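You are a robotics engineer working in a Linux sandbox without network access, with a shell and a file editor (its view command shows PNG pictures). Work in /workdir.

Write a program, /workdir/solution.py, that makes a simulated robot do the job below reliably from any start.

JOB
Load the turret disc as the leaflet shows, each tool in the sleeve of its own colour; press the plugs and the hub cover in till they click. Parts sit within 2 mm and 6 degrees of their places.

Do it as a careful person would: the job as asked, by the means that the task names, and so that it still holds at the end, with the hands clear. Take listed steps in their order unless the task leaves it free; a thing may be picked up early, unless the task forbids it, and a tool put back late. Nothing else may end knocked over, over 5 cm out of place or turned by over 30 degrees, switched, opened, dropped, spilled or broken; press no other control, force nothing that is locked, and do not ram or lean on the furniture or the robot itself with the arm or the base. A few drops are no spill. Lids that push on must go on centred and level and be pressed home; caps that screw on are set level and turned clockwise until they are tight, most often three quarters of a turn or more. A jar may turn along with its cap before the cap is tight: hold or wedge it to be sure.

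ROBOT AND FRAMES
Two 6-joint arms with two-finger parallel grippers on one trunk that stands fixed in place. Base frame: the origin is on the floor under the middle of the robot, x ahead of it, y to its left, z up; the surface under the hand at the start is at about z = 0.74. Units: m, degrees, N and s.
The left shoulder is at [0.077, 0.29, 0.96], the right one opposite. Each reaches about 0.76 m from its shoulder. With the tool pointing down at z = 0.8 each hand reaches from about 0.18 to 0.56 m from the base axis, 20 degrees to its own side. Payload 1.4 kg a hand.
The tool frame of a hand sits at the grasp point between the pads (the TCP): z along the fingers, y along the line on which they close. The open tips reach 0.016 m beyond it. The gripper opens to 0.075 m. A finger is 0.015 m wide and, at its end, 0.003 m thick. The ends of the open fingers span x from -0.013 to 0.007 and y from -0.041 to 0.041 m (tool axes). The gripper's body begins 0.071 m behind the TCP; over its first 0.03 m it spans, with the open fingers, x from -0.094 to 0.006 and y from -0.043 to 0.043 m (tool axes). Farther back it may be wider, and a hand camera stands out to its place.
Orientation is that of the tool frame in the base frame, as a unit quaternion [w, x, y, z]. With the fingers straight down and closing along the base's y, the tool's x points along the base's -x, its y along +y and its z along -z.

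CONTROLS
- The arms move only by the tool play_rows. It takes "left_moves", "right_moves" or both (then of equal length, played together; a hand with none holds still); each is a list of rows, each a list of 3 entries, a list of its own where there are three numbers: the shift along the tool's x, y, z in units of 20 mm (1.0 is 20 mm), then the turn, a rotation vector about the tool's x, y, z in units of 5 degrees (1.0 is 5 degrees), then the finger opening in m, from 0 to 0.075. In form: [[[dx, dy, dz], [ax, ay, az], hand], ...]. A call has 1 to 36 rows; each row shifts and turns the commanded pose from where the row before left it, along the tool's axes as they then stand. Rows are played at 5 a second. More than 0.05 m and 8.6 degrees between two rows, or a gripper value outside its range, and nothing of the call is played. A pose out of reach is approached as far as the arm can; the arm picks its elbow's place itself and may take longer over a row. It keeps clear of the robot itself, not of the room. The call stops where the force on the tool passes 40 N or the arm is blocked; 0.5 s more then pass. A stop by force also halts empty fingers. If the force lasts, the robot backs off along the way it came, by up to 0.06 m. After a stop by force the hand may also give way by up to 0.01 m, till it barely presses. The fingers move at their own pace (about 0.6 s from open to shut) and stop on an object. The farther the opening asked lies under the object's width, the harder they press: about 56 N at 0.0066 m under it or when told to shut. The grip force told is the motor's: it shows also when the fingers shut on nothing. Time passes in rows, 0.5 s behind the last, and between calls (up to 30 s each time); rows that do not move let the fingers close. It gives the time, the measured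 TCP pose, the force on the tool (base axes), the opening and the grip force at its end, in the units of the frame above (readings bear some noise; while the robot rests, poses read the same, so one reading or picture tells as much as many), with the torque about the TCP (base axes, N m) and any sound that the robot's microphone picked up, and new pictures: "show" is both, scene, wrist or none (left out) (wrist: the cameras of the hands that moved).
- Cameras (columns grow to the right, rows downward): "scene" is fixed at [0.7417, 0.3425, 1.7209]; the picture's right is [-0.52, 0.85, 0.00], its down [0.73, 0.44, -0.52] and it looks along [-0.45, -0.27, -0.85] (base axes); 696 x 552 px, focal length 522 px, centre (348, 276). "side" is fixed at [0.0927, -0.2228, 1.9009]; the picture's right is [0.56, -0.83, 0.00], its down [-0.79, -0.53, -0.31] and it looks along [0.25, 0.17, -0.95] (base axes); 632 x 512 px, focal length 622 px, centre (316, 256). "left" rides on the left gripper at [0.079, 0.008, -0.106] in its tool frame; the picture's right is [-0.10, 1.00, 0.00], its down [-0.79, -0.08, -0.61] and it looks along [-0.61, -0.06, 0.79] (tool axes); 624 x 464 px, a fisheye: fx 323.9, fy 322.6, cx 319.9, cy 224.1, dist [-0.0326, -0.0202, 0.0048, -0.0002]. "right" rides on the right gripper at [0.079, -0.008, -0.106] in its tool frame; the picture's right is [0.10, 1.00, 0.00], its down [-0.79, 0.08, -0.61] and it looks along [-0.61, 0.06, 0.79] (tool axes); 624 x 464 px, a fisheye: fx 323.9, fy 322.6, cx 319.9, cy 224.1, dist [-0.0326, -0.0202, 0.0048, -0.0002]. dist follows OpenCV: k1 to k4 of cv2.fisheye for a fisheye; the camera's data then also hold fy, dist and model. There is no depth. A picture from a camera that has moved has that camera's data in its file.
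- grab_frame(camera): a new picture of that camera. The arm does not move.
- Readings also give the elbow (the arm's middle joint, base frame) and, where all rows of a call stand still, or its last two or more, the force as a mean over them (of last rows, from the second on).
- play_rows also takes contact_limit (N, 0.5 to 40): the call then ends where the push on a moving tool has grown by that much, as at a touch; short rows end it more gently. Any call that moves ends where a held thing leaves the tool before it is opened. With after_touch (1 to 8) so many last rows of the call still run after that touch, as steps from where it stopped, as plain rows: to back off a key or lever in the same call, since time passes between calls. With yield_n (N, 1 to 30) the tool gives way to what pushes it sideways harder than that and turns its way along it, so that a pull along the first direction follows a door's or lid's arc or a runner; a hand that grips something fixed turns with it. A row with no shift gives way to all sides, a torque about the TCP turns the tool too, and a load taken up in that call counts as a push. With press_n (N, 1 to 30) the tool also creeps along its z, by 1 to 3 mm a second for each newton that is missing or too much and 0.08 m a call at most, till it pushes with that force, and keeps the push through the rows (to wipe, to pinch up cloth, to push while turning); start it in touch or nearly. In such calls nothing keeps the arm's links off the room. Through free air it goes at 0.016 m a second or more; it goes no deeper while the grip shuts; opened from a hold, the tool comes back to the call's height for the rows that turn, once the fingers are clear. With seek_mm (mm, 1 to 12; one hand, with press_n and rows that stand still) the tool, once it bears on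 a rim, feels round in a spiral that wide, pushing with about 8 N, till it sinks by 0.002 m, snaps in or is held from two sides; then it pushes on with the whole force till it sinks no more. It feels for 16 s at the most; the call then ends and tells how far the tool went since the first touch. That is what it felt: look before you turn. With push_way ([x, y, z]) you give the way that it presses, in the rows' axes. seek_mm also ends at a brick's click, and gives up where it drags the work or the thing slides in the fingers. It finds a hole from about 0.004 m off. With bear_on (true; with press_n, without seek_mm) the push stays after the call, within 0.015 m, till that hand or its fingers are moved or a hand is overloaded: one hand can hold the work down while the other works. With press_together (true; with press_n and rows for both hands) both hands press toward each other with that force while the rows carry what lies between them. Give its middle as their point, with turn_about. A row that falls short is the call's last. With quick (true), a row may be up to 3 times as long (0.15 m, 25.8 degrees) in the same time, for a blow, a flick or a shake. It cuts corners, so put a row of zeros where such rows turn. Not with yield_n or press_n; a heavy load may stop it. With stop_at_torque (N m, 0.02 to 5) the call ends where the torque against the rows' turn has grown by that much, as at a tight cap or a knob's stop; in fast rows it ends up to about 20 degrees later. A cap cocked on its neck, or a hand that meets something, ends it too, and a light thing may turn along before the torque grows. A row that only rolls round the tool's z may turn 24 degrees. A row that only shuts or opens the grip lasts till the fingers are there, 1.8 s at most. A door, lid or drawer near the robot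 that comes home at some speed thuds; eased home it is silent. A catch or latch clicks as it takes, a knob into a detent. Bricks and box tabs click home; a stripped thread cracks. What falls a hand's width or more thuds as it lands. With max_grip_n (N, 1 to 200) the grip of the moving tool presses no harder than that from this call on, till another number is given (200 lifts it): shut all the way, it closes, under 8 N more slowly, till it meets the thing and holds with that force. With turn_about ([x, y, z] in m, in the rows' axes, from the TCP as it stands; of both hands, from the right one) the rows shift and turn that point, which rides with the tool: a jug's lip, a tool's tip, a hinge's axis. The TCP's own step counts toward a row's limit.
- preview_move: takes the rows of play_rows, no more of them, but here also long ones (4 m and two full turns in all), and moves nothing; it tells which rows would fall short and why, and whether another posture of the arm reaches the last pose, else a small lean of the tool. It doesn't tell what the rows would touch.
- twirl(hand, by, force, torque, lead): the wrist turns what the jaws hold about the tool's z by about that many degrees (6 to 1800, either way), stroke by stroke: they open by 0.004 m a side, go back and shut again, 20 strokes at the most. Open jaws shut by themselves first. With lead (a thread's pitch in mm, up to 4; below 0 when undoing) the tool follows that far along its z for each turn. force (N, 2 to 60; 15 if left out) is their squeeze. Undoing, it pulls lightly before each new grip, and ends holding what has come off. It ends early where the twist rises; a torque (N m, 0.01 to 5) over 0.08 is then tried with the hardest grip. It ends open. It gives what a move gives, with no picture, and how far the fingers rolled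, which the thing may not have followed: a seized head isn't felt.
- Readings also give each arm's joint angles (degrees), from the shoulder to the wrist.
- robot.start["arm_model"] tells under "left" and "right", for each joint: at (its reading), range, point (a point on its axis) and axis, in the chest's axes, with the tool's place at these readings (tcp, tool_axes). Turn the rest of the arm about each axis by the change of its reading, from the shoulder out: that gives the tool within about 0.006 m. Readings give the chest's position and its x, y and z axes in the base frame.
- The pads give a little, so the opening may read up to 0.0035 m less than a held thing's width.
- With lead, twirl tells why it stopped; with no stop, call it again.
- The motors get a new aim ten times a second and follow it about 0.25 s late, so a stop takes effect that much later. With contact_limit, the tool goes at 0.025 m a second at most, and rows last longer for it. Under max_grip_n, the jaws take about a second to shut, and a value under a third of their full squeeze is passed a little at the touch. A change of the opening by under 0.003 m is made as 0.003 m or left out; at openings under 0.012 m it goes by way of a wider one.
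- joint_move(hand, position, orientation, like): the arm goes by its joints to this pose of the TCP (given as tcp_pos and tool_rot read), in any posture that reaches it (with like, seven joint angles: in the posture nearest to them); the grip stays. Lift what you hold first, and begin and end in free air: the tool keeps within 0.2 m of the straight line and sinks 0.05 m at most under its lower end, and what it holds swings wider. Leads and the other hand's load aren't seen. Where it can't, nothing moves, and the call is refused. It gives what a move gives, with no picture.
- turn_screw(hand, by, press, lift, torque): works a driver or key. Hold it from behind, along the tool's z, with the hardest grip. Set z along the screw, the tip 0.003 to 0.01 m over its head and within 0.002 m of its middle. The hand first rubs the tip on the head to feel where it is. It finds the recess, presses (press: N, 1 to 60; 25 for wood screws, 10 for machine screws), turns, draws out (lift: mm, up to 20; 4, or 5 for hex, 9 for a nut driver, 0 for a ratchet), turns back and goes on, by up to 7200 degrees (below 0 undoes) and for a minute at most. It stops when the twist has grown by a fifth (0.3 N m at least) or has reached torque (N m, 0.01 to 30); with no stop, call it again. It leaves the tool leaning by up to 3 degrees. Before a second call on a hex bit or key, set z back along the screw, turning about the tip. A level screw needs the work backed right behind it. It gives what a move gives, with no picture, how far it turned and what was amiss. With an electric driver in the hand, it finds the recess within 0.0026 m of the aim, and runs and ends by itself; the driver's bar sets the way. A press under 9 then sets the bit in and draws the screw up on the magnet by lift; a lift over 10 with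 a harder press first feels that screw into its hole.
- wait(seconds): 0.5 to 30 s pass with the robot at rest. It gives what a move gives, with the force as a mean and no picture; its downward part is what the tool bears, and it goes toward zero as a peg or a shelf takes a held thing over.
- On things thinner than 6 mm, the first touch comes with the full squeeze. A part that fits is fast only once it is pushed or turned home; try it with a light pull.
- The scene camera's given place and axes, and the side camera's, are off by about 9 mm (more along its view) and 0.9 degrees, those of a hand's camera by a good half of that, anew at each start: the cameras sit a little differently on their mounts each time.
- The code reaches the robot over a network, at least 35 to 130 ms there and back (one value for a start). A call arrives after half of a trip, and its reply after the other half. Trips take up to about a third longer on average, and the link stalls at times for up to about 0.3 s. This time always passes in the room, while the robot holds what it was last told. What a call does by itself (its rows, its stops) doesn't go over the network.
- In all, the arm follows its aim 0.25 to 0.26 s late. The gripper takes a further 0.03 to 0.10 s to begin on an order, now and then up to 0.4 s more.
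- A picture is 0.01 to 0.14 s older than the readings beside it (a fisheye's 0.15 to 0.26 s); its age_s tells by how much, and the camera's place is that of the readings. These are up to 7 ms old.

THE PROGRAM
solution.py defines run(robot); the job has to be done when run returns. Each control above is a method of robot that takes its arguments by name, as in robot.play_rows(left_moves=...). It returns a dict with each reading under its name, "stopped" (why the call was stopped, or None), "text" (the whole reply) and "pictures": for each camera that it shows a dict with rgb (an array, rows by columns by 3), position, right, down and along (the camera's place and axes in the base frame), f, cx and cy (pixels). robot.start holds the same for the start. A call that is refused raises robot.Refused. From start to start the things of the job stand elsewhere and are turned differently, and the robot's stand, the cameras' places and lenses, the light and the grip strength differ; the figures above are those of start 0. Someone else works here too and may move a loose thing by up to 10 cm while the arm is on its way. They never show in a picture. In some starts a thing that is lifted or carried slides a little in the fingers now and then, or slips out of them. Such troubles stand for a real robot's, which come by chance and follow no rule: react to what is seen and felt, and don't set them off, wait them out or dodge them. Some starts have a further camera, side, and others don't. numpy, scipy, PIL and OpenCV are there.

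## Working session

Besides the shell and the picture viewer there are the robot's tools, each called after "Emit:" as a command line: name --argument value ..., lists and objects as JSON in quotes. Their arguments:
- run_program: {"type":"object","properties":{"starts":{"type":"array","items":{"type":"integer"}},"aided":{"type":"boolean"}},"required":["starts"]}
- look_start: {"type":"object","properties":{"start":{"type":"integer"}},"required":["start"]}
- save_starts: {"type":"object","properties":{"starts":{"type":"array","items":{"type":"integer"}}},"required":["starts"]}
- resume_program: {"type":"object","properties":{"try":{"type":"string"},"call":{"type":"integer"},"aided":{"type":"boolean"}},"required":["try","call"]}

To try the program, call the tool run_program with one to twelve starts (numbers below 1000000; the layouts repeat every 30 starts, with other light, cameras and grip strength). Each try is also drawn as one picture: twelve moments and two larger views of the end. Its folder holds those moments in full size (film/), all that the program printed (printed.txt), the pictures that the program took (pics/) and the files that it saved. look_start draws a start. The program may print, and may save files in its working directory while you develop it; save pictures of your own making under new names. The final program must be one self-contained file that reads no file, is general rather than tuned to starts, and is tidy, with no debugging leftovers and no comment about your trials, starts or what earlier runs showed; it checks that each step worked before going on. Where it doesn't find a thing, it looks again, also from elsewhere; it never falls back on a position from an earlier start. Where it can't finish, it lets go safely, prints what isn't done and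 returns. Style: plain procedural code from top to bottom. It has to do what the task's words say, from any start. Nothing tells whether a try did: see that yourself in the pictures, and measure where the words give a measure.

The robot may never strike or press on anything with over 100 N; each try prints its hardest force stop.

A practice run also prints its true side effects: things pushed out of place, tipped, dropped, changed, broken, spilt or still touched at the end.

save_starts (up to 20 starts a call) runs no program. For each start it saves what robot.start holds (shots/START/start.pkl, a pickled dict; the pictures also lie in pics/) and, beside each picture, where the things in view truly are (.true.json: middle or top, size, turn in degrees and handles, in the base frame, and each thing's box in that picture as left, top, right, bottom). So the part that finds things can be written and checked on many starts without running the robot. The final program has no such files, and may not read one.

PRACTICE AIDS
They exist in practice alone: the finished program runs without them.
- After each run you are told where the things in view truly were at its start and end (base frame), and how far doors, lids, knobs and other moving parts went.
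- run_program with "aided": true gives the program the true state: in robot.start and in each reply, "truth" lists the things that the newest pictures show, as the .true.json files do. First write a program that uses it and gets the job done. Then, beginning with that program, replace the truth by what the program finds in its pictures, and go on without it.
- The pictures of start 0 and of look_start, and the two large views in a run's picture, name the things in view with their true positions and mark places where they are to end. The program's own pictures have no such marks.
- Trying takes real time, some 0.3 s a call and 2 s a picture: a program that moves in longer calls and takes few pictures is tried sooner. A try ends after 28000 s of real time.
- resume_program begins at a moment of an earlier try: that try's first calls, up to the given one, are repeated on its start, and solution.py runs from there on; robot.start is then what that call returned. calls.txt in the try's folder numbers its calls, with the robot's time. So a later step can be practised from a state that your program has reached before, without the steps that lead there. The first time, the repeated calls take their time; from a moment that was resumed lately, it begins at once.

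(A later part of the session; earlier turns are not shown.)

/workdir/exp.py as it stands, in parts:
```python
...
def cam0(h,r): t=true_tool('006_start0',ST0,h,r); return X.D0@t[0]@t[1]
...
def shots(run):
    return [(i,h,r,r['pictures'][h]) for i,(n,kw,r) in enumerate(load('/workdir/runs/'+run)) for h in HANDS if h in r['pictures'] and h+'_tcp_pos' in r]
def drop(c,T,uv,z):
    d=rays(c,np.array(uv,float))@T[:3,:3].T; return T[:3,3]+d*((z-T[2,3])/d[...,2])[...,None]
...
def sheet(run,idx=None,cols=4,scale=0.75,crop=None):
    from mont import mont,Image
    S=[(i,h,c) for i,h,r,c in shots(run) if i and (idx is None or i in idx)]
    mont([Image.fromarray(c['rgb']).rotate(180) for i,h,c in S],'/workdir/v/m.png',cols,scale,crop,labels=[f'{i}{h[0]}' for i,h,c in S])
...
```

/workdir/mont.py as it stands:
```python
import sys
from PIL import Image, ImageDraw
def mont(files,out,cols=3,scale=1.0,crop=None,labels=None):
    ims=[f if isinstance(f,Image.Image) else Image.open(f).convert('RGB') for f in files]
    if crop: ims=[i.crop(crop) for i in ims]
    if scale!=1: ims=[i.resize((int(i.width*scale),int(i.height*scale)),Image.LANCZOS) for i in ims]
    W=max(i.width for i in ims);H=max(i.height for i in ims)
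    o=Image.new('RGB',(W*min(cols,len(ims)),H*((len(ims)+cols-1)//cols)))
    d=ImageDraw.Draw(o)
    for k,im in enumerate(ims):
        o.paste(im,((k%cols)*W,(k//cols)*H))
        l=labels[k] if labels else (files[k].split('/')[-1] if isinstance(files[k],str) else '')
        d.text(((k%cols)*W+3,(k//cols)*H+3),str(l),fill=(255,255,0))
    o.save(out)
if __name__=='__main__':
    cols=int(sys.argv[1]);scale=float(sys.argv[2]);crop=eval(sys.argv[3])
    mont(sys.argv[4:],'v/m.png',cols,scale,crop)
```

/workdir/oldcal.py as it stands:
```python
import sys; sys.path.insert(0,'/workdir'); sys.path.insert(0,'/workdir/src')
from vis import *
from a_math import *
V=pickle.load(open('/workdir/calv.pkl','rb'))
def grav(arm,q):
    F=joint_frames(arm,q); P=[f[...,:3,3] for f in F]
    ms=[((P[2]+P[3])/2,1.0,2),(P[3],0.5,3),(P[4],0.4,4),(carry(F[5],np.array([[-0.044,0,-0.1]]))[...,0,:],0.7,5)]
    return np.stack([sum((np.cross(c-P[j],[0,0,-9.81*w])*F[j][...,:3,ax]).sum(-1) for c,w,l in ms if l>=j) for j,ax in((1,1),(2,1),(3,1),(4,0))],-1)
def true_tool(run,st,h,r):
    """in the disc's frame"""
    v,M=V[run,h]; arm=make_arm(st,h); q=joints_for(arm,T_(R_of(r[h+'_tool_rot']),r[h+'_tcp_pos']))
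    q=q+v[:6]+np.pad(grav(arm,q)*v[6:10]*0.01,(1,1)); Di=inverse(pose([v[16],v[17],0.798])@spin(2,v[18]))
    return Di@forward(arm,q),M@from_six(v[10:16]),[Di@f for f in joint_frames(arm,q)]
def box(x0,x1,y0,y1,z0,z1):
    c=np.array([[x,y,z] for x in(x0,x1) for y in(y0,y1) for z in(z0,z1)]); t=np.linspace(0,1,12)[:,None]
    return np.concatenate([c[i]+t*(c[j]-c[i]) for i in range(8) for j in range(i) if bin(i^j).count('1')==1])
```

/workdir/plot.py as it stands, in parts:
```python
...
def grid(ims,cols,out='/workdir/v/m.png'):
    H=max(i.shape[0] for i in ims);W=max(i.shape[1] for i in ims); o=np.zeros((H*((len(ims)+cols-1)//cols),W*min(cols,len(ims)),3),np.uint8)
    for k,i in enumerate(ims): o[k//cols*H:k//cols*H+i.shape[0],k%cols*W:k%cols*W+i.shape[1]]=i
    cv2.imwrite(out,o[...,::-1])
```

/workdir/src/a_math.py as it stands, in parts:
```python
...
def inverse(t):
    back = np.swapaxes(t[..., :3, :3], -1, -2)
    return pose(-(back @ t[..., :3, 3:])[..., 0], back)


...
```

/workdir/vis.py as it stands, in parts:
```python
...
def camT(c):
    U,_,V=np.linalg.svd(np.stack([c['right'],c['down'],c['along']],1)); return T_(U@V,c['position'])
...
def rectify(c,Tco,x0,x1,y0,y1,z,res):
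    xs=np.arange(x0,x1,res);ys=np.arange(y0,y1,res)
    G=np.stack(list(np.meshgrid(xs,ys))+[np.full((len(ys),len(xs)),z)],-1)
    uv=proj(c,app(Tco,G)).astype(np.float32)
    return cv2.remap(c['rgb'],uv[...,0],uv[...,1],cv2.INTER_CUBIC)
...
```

```bash
cd /workdir; cut -c1-200 runs/019_start0/out.txt
```

```text
6 at plug l [493.   60.  774.3] F [0.4, -0.7, 1.0] w 0.0325 0.0 t 12.5 
7 shut l [493.5  59.6 774.6] F [-1.0, 0.5, 0.5] w 0.0206 55.2 t 13.6 
    plug (2.5, 0, 0) r 0.002 hover [1.9 0.2 1.8] end [ 3.9 -1.2 -1.7] [-2.9, 1.7, 2.6] --
    plug (-2.5, 0, 0) r 0.002 hover [-3.3  0.7  3.9] end [-2.3 -1.8 -1.5] [-3.2, 2.0, 1.7] --
    plug (0, 2.5, 0) r 0.002 hover [-0.1  2.6  1.4] end [ 1.4  2.3 -2. ] [-3.0, 0.9, 4.1] --
    plug (0, -2.5, 0) r 0.002 hover [-0.8 -2.3  2. ] end [ 0.8 -2.8 -1.7] [-1.6, 1.1, 1.5] --
    plug (2.5, 0, 0) r 0.0035 hover [ 2.4 -0.5  4.2] end [ 5.1 -0.3 -1.5] [1.2, -0.7, 2.2] --
    plug (-2.5, 0, 0) r 0.0035 hover [-2.9  0.8  2.1] end [-0.4 -1.  -1.4] [-2.4, 1.1, 3.6] --
    plug (0, 2.5, 0) r 0.0035 hover [-0.7  3.1  1.8] end [ 2.4  0.5 -1.7] [-1.2, 0.8, 1.8] --
    plug (0, -2.5, 0) r 0.0035 hover [-0.3 -2.1  2. ] end [ 1.3 -6.1 -1.3] [-0.9, 0.1, 0.5] --
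    plug (0, 0, 0) r 0.002 hover [-0.8  0.3  0.2] end [ 1.3 -0.9 -1.7] [-2.8, 1.3, 2.5] --
56 press 8 l [441.5   9.8 834.3] F [0.4, -0.6, 6.9] w 0.0206 55.7 t 121.3 
57 press 14 l [441.2   8.3 833.8] F [-0.4, 1.0, 13.3] w 0.0206 56.3 t 123.7 
58 press 20 l [447.5   5.1 826.5] F [-4.1, 2.1, 17.5] w 0.0204 56.0 t 126.1 
59 press 26 l [446.8   4.6 825.3] F [-3.9, 5.1, 25.3] w 0.0204 56.2 t 128.5 
60 press 30 l [446.8   5.6 822.5] F [-7.3, 5.6, 29.5] w 0.0204 56.0 t 130.9 
61 relax l [446.5   6.  824.4] F [-5.8, 3.9, 14.7] w 0.0204 56.0 t 132.3 
62 open l [450.5   2.7 818.4] F [-4.4, 3.8, 13.4] w 0.0404 0.1 t 133.3 
68 at holder l [220.9 151.1 801.3] F [-2.4, 1.1, 0.2] w 0.0654 0.1 t 144.8 
69 shut l [221.5 151.1 801. ] F [-0.2, -0.3, 1.0] w 0.0439 55.5 t 146.7 
    holder (2.5, 0, 0) r 0.002 hover [ 1.9 -0.2  1.6] end [ 3.9 -0.6  0.2] [0.0, 0.0, -0.5] --
    holder (-2.5, 0, 0) r 0.002 hover [-1.6 -1.6  6. ] end [-0.8 -1.8  0.5] [0.7, -0.8, -1.8] --
    holder (0, 2.5, 0) r 0.002 hover [-0.5  1.4  2.3] end [  1.2   2.3 -10. ] [-1.0, -0.3, -5.2] IN
    holder (0, -2.5, 0) r 0.002 hover [ 0.  -2.   1.5] end [ 0.9 -3.   0.2] [-1.4, 1.2, -1.5] --
    holder (2.5, 0, 0) r 0.0035 hover [ 2.4 -0.1  3.3] end [ 2.   0.4 -9.2] [3.9, -2.4, -3.5] IN
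    holder (-2.5, 0, 0) r 0.0035 hover [-3.   0.2  1.4] end [-2.1 -1.8  0.3] [0.4, -0.5, -0.2] --
    holder (0, 2.5, 0) r 0.0035 hover [1.4 3.4 2. ] end [ 2.3  2.4 -8.8] [1.6, -0.5, -3.9] IN
    holder (0, -2.5, 0) r 0.0035 hover [-0.9 -3.2  2.5] end [ 1.4 -2.9 -0.1] [0.0, 0.1, -1.6] --
    holder (0, 0, 0) r 0.002 hover [ 0.  -0.2  3. ] end [  0.8   0.8 -10.6] [-1.7, 1.1, -4.0] IN
120 pin 4 l [377.9  34.2 837.2] F [3.3, -1.7, -0.3] w 0.0438 55.9 t 257.6 
122 pin -4 l [378.1  34.8 832.2] F [2.4, -0.8, -1.5] w 0.0439 56.0 t 261.0 
124 pin 7 l [378.7  35.8 834.1] F [0.9, -0.8, 1.8] w 0.0439 55.6 t 264.4 
126 pin -7 l [378.5  35.3 832.5] F [7.4, -5.6, -1.7] w 0.0439 55.5 t 267.9 
128 pin 0 l [378.1  34.3 832. ] F [6.0, -2.5, -0.5] w 0.0439 55.8 t 271.3 
129 open l [377.3  33.9 832.4] F [0.9, -0.7, -1.1] w 0.0579 0.1 t 272.1 
136 at sleeve r [ 306.8 -334.8  783.8] F [-1.9, -0.8, 0.4] w 0.0499 0.0 t 285.2 
137 shut r [ 307.2 -335.3  783.9] F [0.0, -0.3, 0.5] w 0.031 56.0 t 287.2 
    sleeve (2.5, 0, 0) r 0.002 hover [ 3.  -0.4  3.2] end [ 3.4  1.1 -0.4] [-2.6, -2.8, 1.0] --
    sleeve (-2.5, 0, 0) r 0.002 hover [-3.4  0.1  2.7] end [-2.4  1.6  0.3] [-0.9, 1.1, 2.5] --
    sleeve (0, 2.5, 0) r 0.002 hover [0.3 2.6 4.3] end [1.3 3.3 0.1] [-1.1, -0.4, 1.5] --
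    sleeve (0, -2.5, 0) r 0.002 hover [ 0.2 -3.3  3.5] end [ 0.1 -1.7 -2.4] [-7.8, -6.4, -2.8] --
    sleeve (2.5, 0, 0) r 0.0035 hover [ 2.8 -0.1  3.5] end [ 4.5  0.5 -0.5] [-2.4, -2.9, 1.7] --
    sleeve (-2.5, 0, 0) r 0.0035 hover [-3.  -0.9  3.7] end [-0.2  2.5 -0.3] [-2.0, -2.1, 0.5] --
    sleeve (0, 2.5, 0) r 0.0035 hover [-0.5  2.1  4. ] end [2.7 4.3 0.2] [4.0, 3.9, 1.4] --
    sleeve (0, -2.5, 0) r 0.0035 hover [ 1.  -3.1  5.1] end [ 2.6 -0.5 -1. ] [-2.1, -2.8, -1.1] --
    sleeve (0, 0, 0) r 0.002 hover [0.1 0.1 1.1] end [ 1.   0.3 -1.3] [0.0, -0.2, 1.7] --
186 down r [380.9  36.4 877.1] F [3.1, 2.2, 9.1] w 0.0309 55.7 t 395.7 
187 open r [383.6  39.5 868.6] F [-2.9, -3.0, 1.2] w 0.0499 0.0 t 396.7 
194 at spot r [ 434.4 -454.9  812.5] F [-1.3, 0.8, -0.1] w 0.0399 0.1 t 411.2 
195 shut r [ 434.1 -455.   811.6] F [-5.0, 2.6, 0.1] w 0.009 56.3 t 412.2 
    spot (2.5, 0, 0) r 0.002 hover [6.  2.6 7.1] end [ 8.6  6.6 -2.2] [-0.4, -0.2, 0.9] --
    spot (-2.5, 0, 0) r 0.002 hover [1.6 3.6 7.1] end [ 5.  8. -2.] [2.5, 0.7, 1.5] --
    spot (0, 2.5, 0) r 0.002 hover [2.5 5.  5.8] end [ 5.5  8.5 -1.6] [2.7, 1.1, 0.8] --
    spot (0, -2.5, 0) r 0.002 hover [3.5 2.5 6.2] end [6.6 3.8 0.8] [1.5, 2.1, 1.8] --
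    spot (2.5, 0, 0) r 0.0035 hover [4.9 2.3 5.5] end [ 8.3  4.6 -1.9] [-1.6, -1.6, -0.1] --
    spot (-2.5, 0, 0) r 0.0035 hover [0.4 4.  6.1] end [ 0.4  9.3 -3.5] [-2.2, 0.4, -0.3] --
    spot (0, 2.5, 0) r 0.0035 hover [2.6 5.2 3.7] end [ 5.6  7.1 -1.6] [-0.5, 0.3, 1.8] --
    spot (0, -2.5, 0) r 0.0035 hover [2.  0.4 7. ] end [ 6.2  3.5 -0.2] [-2.4, -2.8, 0.1] --
    spot (0, 0, 0) r 0.002 hover [2.7 3.1 5.2] end [ 4.8  5.5 -0.2] [0.2, -0.2, 0.9] --
244 down r [384.1  41.4 904.3] F [-5.5, -6.3, -1.2] w 0.0092 56.2 t 523.2 stopped in row 2 (right hand): TOUCH
245 open r [384.6  41.  904.1] F [-1.4, -0.6, -0.1] w 0.04 0.0 t 524.5 
```

```bash
cd /workdir; for d in runs/015_* runs/016* runs/017* runs/018* runs/019*; do echo $d $(stat -c %y $d/solution.py | cut -c12-19) $(stat -c %w $d/log.pkl | cut -c12-19) $(stat -c %y $d/log.pkl | cut -c12-19) $(stat -c %y $d/film.png | cut -c12-19) $(tail -1 $d/calls.txt | cut -c1-50); done; python - <<'E'
from exp import *
sheet('016_start0',None,6,0.9,(130,90,470,370))
E
```

```text
runs/015_start0 18:13:57 18:13:57 18:14:33 00:00:00 22 51.9 s play_rows
runs/015_start14 18:13:58 18:13:58 18:14:33 00:00:00 22 50.9 s play_rows
runs/015_start17 18:14:11 18:14:11 18:14:46 00:00:00 22 51.9 s play_rows
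runs/015_start2 18:13:58 18:13:59 18:14:33 00:00:00 22 51.2 s play_rows
runs/015_start7 18:13:57 18:13:58 18:14:32 00:00:00 22 49.4 s play_rows
runs/015_start8 18:14:10 18:14:10 18:14:44 00:00:00 22 50.7 s play_rows
runs/016_start0 18:17:16 18:17:16 18:27:08 00:00:00 182 534.8 s play_rows
runs/017_start0 18:28:25 18:28:25 18:30:37 00:00:00 188 251.4 s play_rows
runs/018_start0 18:31:38 18:31:39 18:36:22 00:00:00 392 554.3 s play_rows
runs/019_start0 18:54:20 18:54:21 19:04:59 00:00:00 247 527.2 s play_rows
```

View /workdir/v/m.png

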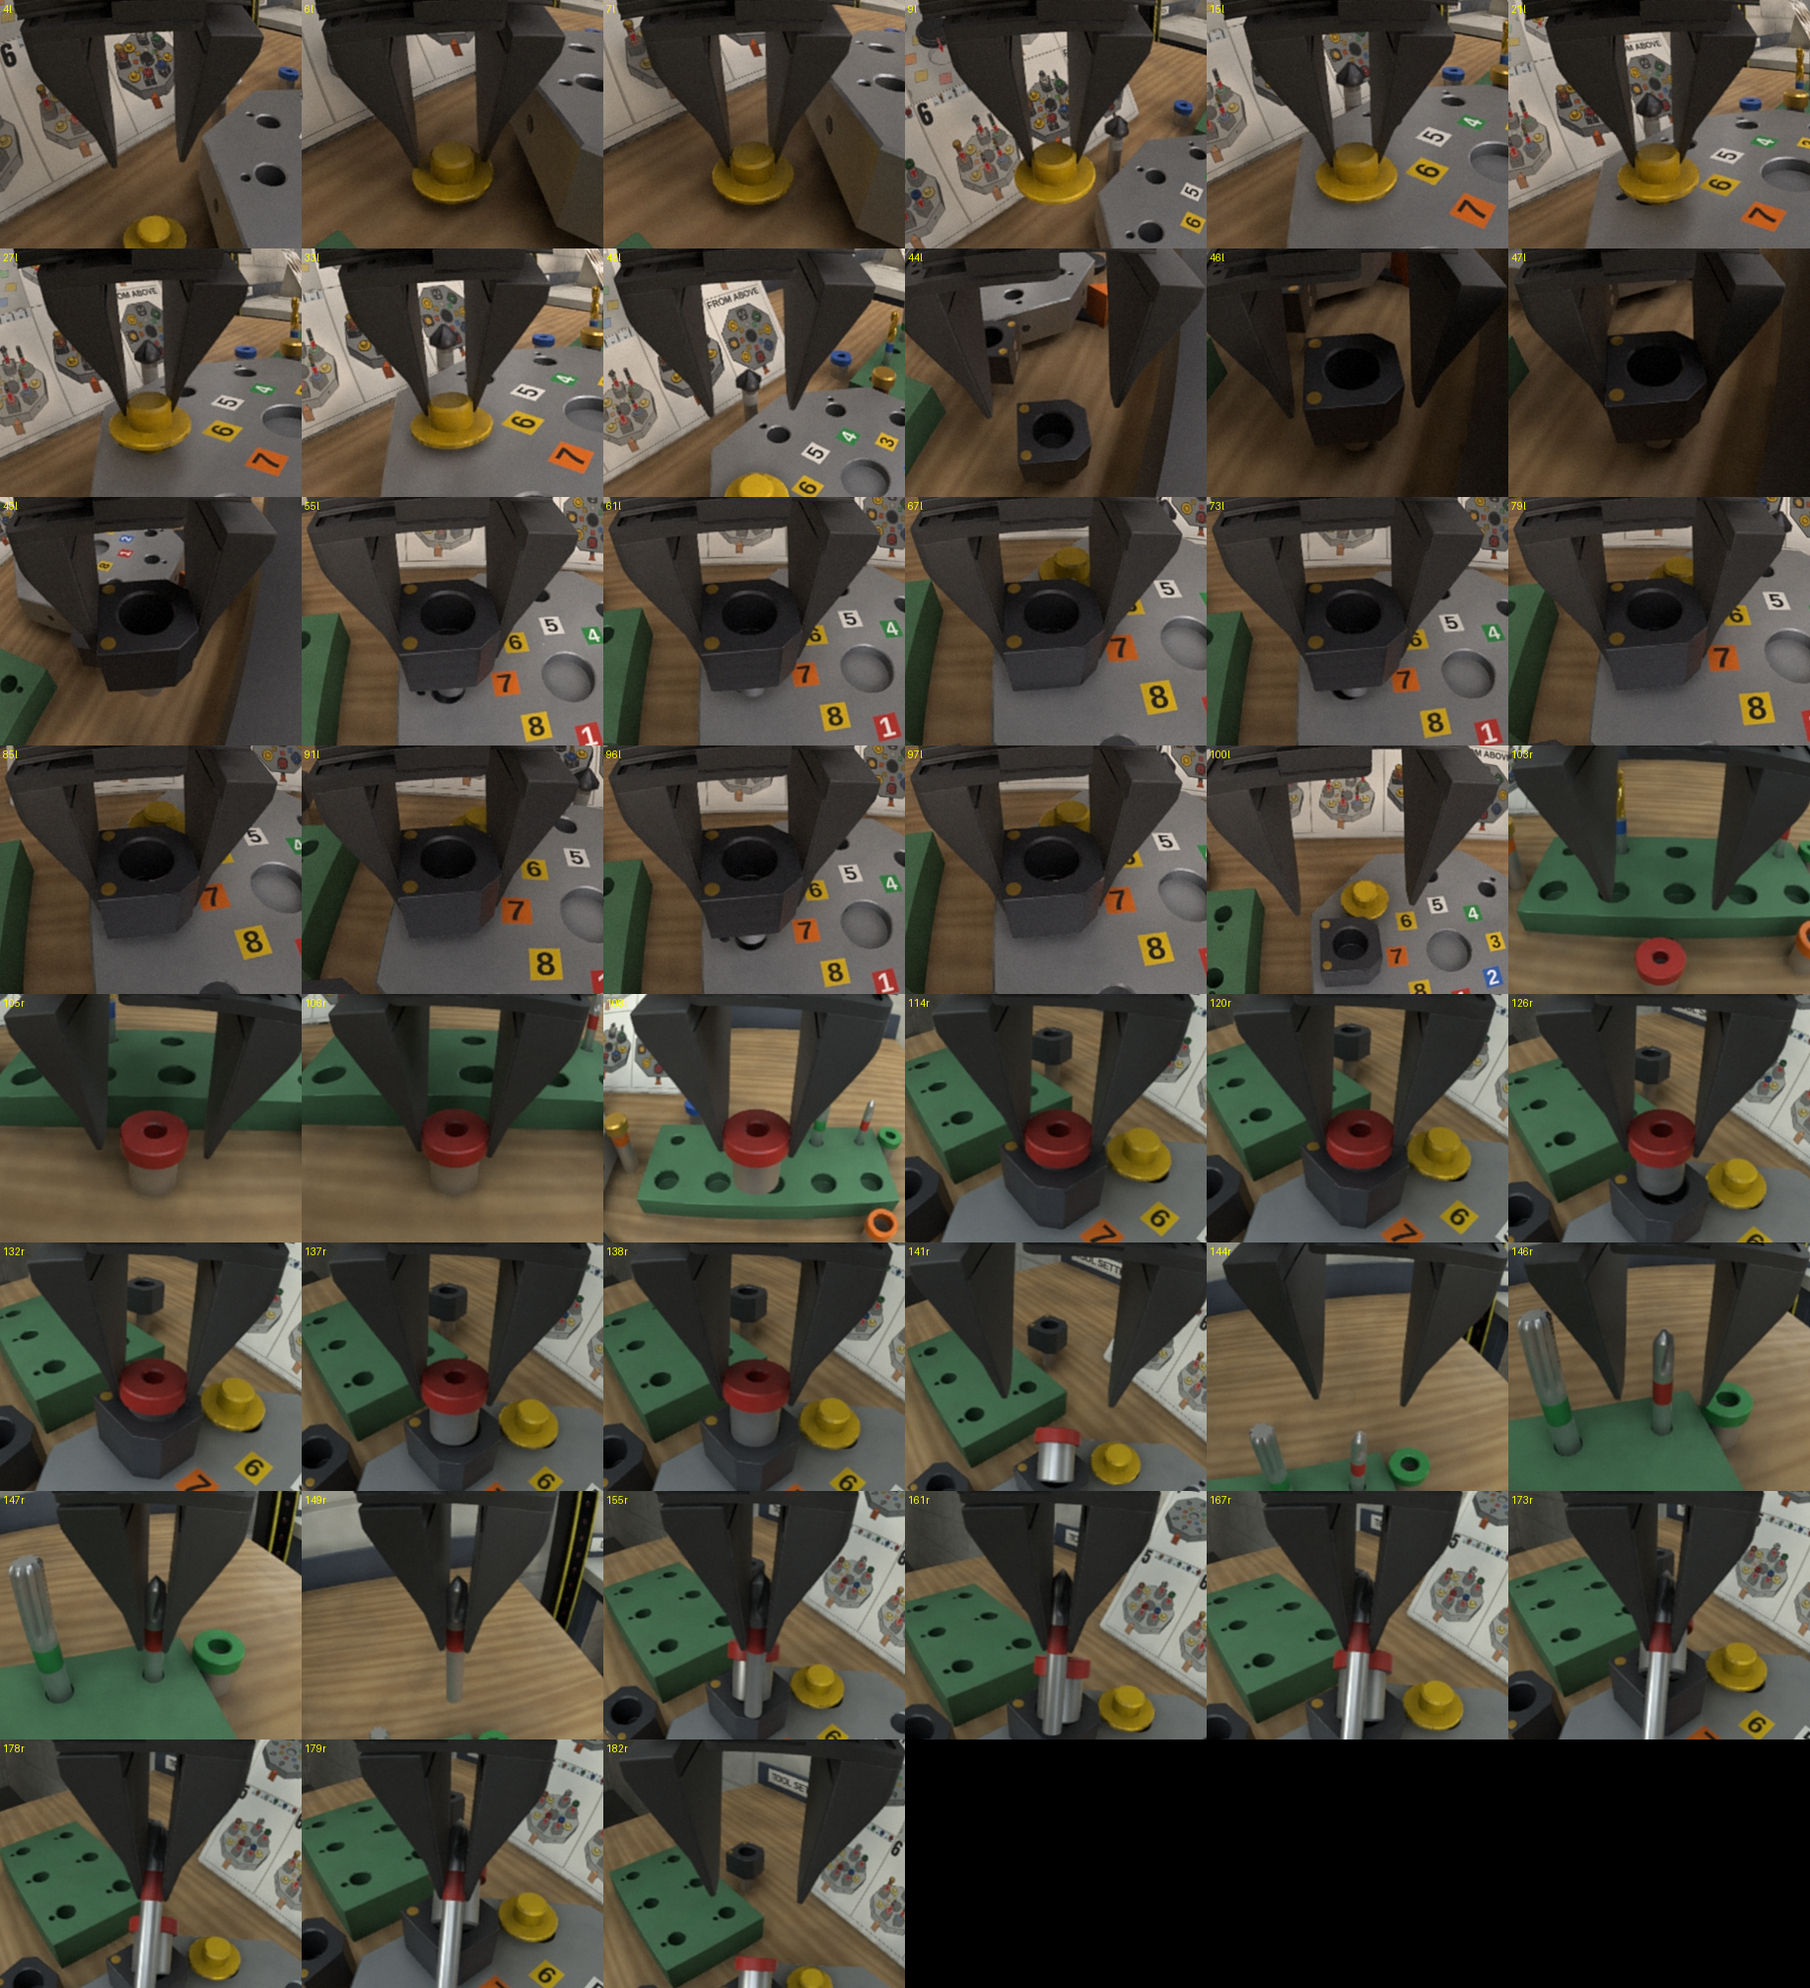

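```bash
cd /workdir
python - <<'E'
from exp import *
np.set_printoptions(precision=2)
for s in (0,2,7,8,14,17):
    out={h:[] for h in HANDS}
    for i,h,r,c in shots('015_start%d'%s):
        T=camT(c); uv=np.stack(np.meshgrid(np.arange(20,604,4),np.arange(4,230,4)),-1).reshape(-1,2)
        P=drop(c,T,uv,0.74); m=(P[:,0]>0.2)&(P[:,0]<0.6)&(abs(P[:,1])<0.55)&(np.hypot(uv[:,0]-c['cx'],uv[:,1]-c['cy'])<300)
        v=c['rgb'][uv[m,1],uv[m,0]].astype(float); v=v[(v[:,0]>v[:,2]*1.25)&(v[:,0]>v[:,1])]
        if len(v)>300:
            md=np.median(v,0); g=np.median(c['rgb'][400:440,290:350].reshape(-1,3),0)
            out[h].append('%d:%.2f,%.2f(%d)'%(md[1],np.median(v[:,0]/v[:,1]),np.median(v[:,2]/v[:,1]),g[1]))
    for h in HANDS: print(s,h[0],' '.join(out[h]))
print({k:v for k,v in c.items() if k!='rgb'})
E
python - <<'E'
import sys; sys.path.insert(0,'/workdir')
from exp import *
from mont import mont,Image
ims=[];lab=[]
for s in (2,7,8,14,17):
    S={(i,h):c for i,h,r,c in shots('015_start%d'%s)}
    for k in ((5,'left'),(7,'left'),(15,'right'),(17,'right')): ims.append(Image.fromarray(S[k]['rgb']).rotate(180)); lab.append('%d %s'%(s,k))
mont(ims,'/workdir/v/m.png',4,0.75,(0,60,624,464),lab)
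E
```

```text
0 l 89:1.29,0.69(49) 106:1.30,0.69(39) 89:1.30,0.69(36) 108:1.28,0.70(53) 84:1.29,0.70(47) 97:1.29,nan(43) 85:1.28,0.70(38) 91:1.30,0.69(32) 100:1.30,0.69(40) 107:1.30,0.69(31)
0 r 95:1.18,0.72(48) 106:1.19,0.72(47) 108:1.18,0.73(55) 98:1.18,0.73(51) 87:1.18,0.72(41) 92:1.18,0.71(38) 91:1.19,0.71(40) 103:1.19,0.71(46) 100:1.19,0.71(37) 105:1.19,0.71(46)
2 l 120:1.25,0.71(47) 117:1.26,0.69(40) 115:1.25,nan(35) 112:1.25,0.70(43) 113:1.25,0.70(44) 104:1.24,0.72(31) 116:1.22,0.73(32) 110:1.25,0.70(38) 118:1.26,0.69(37) 131:1.26,0.70(39)
2 r 106:1.27,0.71(53) 121:1.27,0.71(54) 106:1.27,0.70(45) 109:1.27,0.71(52) 94:1.28,0.71(50) 93:1.29,0.69(43) 104:1.28,0.70(49) 93:1.27,0.71(46) 99:1.27,0.71(40) 111:1.27,0.71(45)
7 l 142:1.23,0.76(59) 140:1.24,0.76(55) 138:1.23,0.76(54) 136:1.23,0.76(66) 135:1.23,0.76(57) 148:1.22,0.77(57) 122:1.23,0.77(41) 122:1.24,0.75(47) 138:1.24,0.76(57) 150:1.23,0.76(48)
7 r 119:1.22,0.75(54) 127:1.22,0.75(46) 131:1.22,0.75(56) 127:1.22,0.76(58) 115:1.23,0.75(52) 113:1.23,0.74(42) 120:1.23,0.74(47) 107:1.23,0.74(47) 116:1.23,0.74(47) 119:1.23,0.75(47)
8 l 105:1.21,0.73(55) 101:1.22,0.72(44) 99:1.21,0.74(47) 108:1.20,0.74(53) 89:1.20,0.74(47) 117:1.18,0.76(43) 93:1.21,0.74(32) 98:1.21,0.73(34) 97:1.22,0.73(48) 104:1.22,0.72(39)
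8 r 105:1.19,0.75(42) 127:1.20,0.72(51) 122:1.20,0.73(49) 124:1.19,0.74(56) 104:1.20,0.73(47) 92:1.21,0.71(43) 91:1.22,0.72(49) 119:1.20,0.73(51) 123:1.20,0.73(40) 131:1.20,0.72(51)
14 l 106:1.31,0.67(54) 115:1.32,0.64(50) 107:1.31,0.66(43) 100:1.31,0.66(47) 98:1.31,0.68(55) 116:1.31,0.67(48) 113:1.33,0.66(35) 109:1.33,0.65(43) 113:1.33,0.65(42) 127:1.32,0.65(47)
14 r 103:1.31,0.66(55) 112:1.32,0.64(52) 97:1.32,0.65(37) 96:1.32,0.66(46) 106:1.31,0.67(65) 100:1.32,nan(51) 96:1.32,0.66(39) 101:1.33,0.64(42) 117:1.33,0.64(40) 111:1.33,0.64(44)
17 l 88:1.32,0.71(46) 100:1.31,0.71(41) 112:1.30,nan(47) 98:1.31,nan(49) 97:1.31,0.70(47) 105:1.30,0.71(44) 100:1.30,0.72(36) 96:1.32,0.70(39) 103:1.32,0.70(39) 50:1.30,0.72(35)
17 r 100:1.30,nan(43) 108:1.30,0.71(45) 99:1.30,0.72(41) 107:1.30,0.72(50) 89:1.31,0.71(40) 104:1.31,0.70(39) 95:1.31,0.70(36) 103:1.31,0.70(39) 96:1.30,0.71(39) 97:1.31,0.70(37)
{'position': array([ 0.27, -0.55,  1.05]), 'right': array([ 0.67,  0.74, -0.02]), 'down': array([ 0.51, -0.45,  0.73]), 'along': array([ 0.53, -0.51, -0.68]), 'f': 323.9, 'cx': 319.9, 'cy': 224.1, 'fy': 322.6, 'dist': array([-0.03, -0.02,  0.  , -0.  ]), 'model': 'fisheye', 'age_s': 0.177}<stdin>:11: RuntimeWarning: divide by zero encountered in divide
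<stdin>:11: RuntimeWarning: invalid value encountered in divide
```

View /workdir/v/m.png

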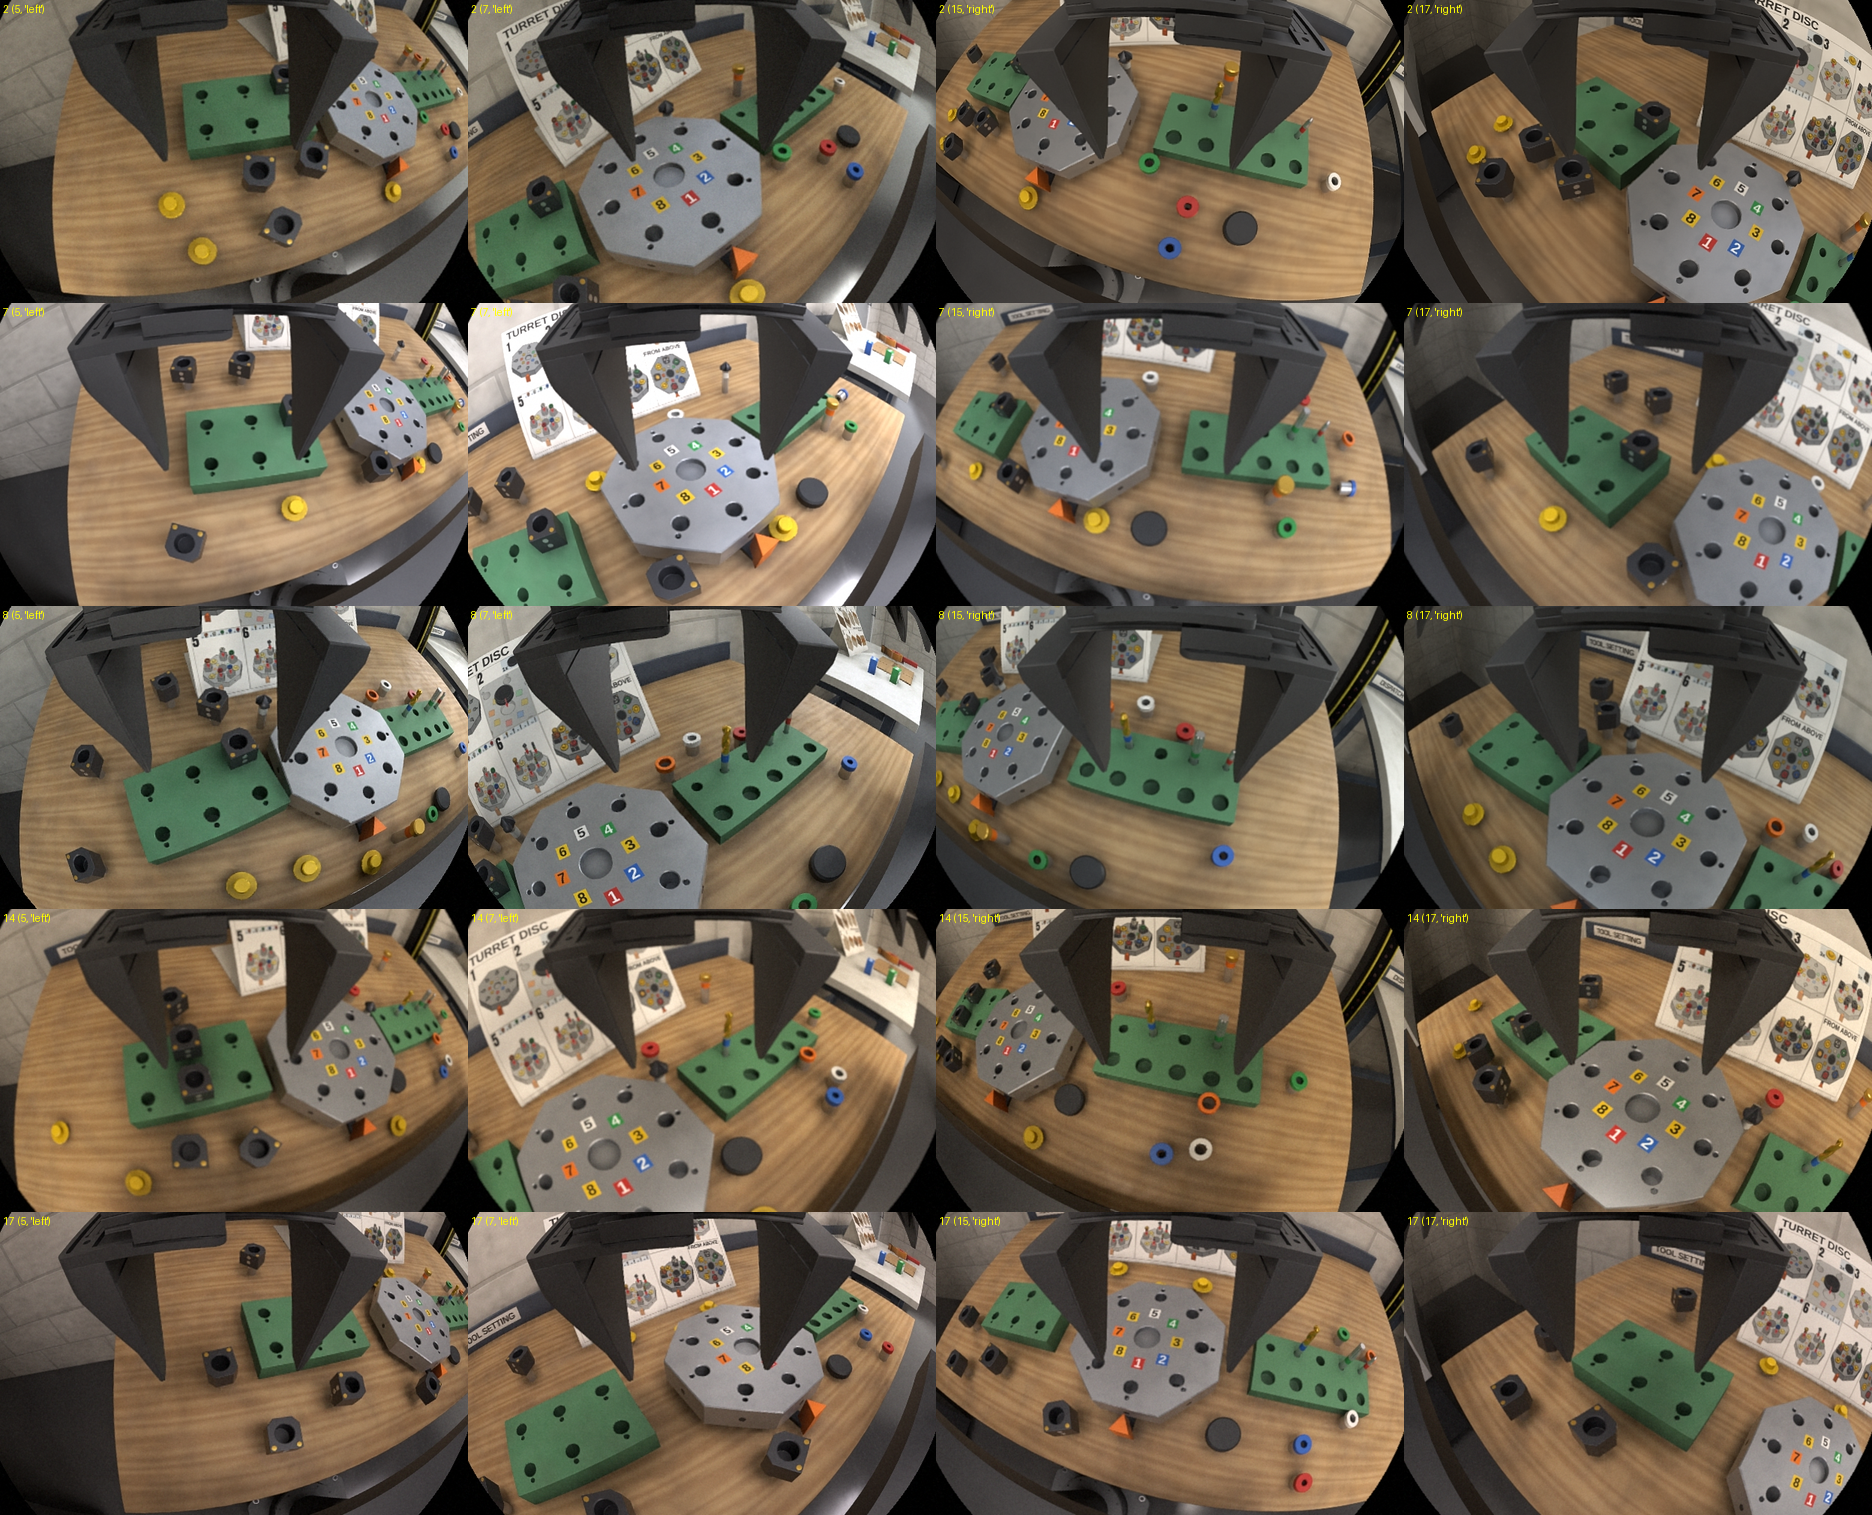

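```bash
cd /workdir; cat > meas.py <<'E'
from exp import *
from plot import grid
def top(c,T,x0,x1,y0,y1,z,res=0.0005,step=20):
    im=rectify(c,inverse(T),x0,x1,y0,y1,z+0.003,res).transpose(1,0,2)[::-1,::-1].copy()
    for k in range(int(np.ceil(x0*1000/step))*step,int(x1*1000),step): r=int((x1-k/1000)/res); cv2.line(im,(0,r),(8,r),(0,255,255)); cv2.putText(im,str(k),(10,r+4),0,0.35,(0,255,255))
    for k in range(int(np.ceil(y0*1000/step))*step,int(y1*1000),step): r=int((y1-k/1000)/res); cv2.line(im,(r,0),(r,8),(0,255,255)); cv2.putText(im,str(k),(r-12,20),0,0.33,(0,255,255))
    return im
S={(i,h):(c,cam0(h,r)) for i,h,r,c in shots('015_start0')}
E
python - <<'E'
from meas import *
ims=[top(*S[k],0.33,0.50,-0.51,-0.19,0.778) for k in ((14,'right'),(15,'right'),(7,'left'))]
ims+=[top(*S[k],0.32,0.50,0.11,0.40,0.782) for k in ((4,'left'),(5,'left'),(6,'left'))]
ims+=[top(*S[k],0.19,0.36,-0.2,0.1,0.80) for k in ((6,'left'),(15,'right'),(16,'right'))]
grid(ims,3)
E
```

```text
(no output)
```

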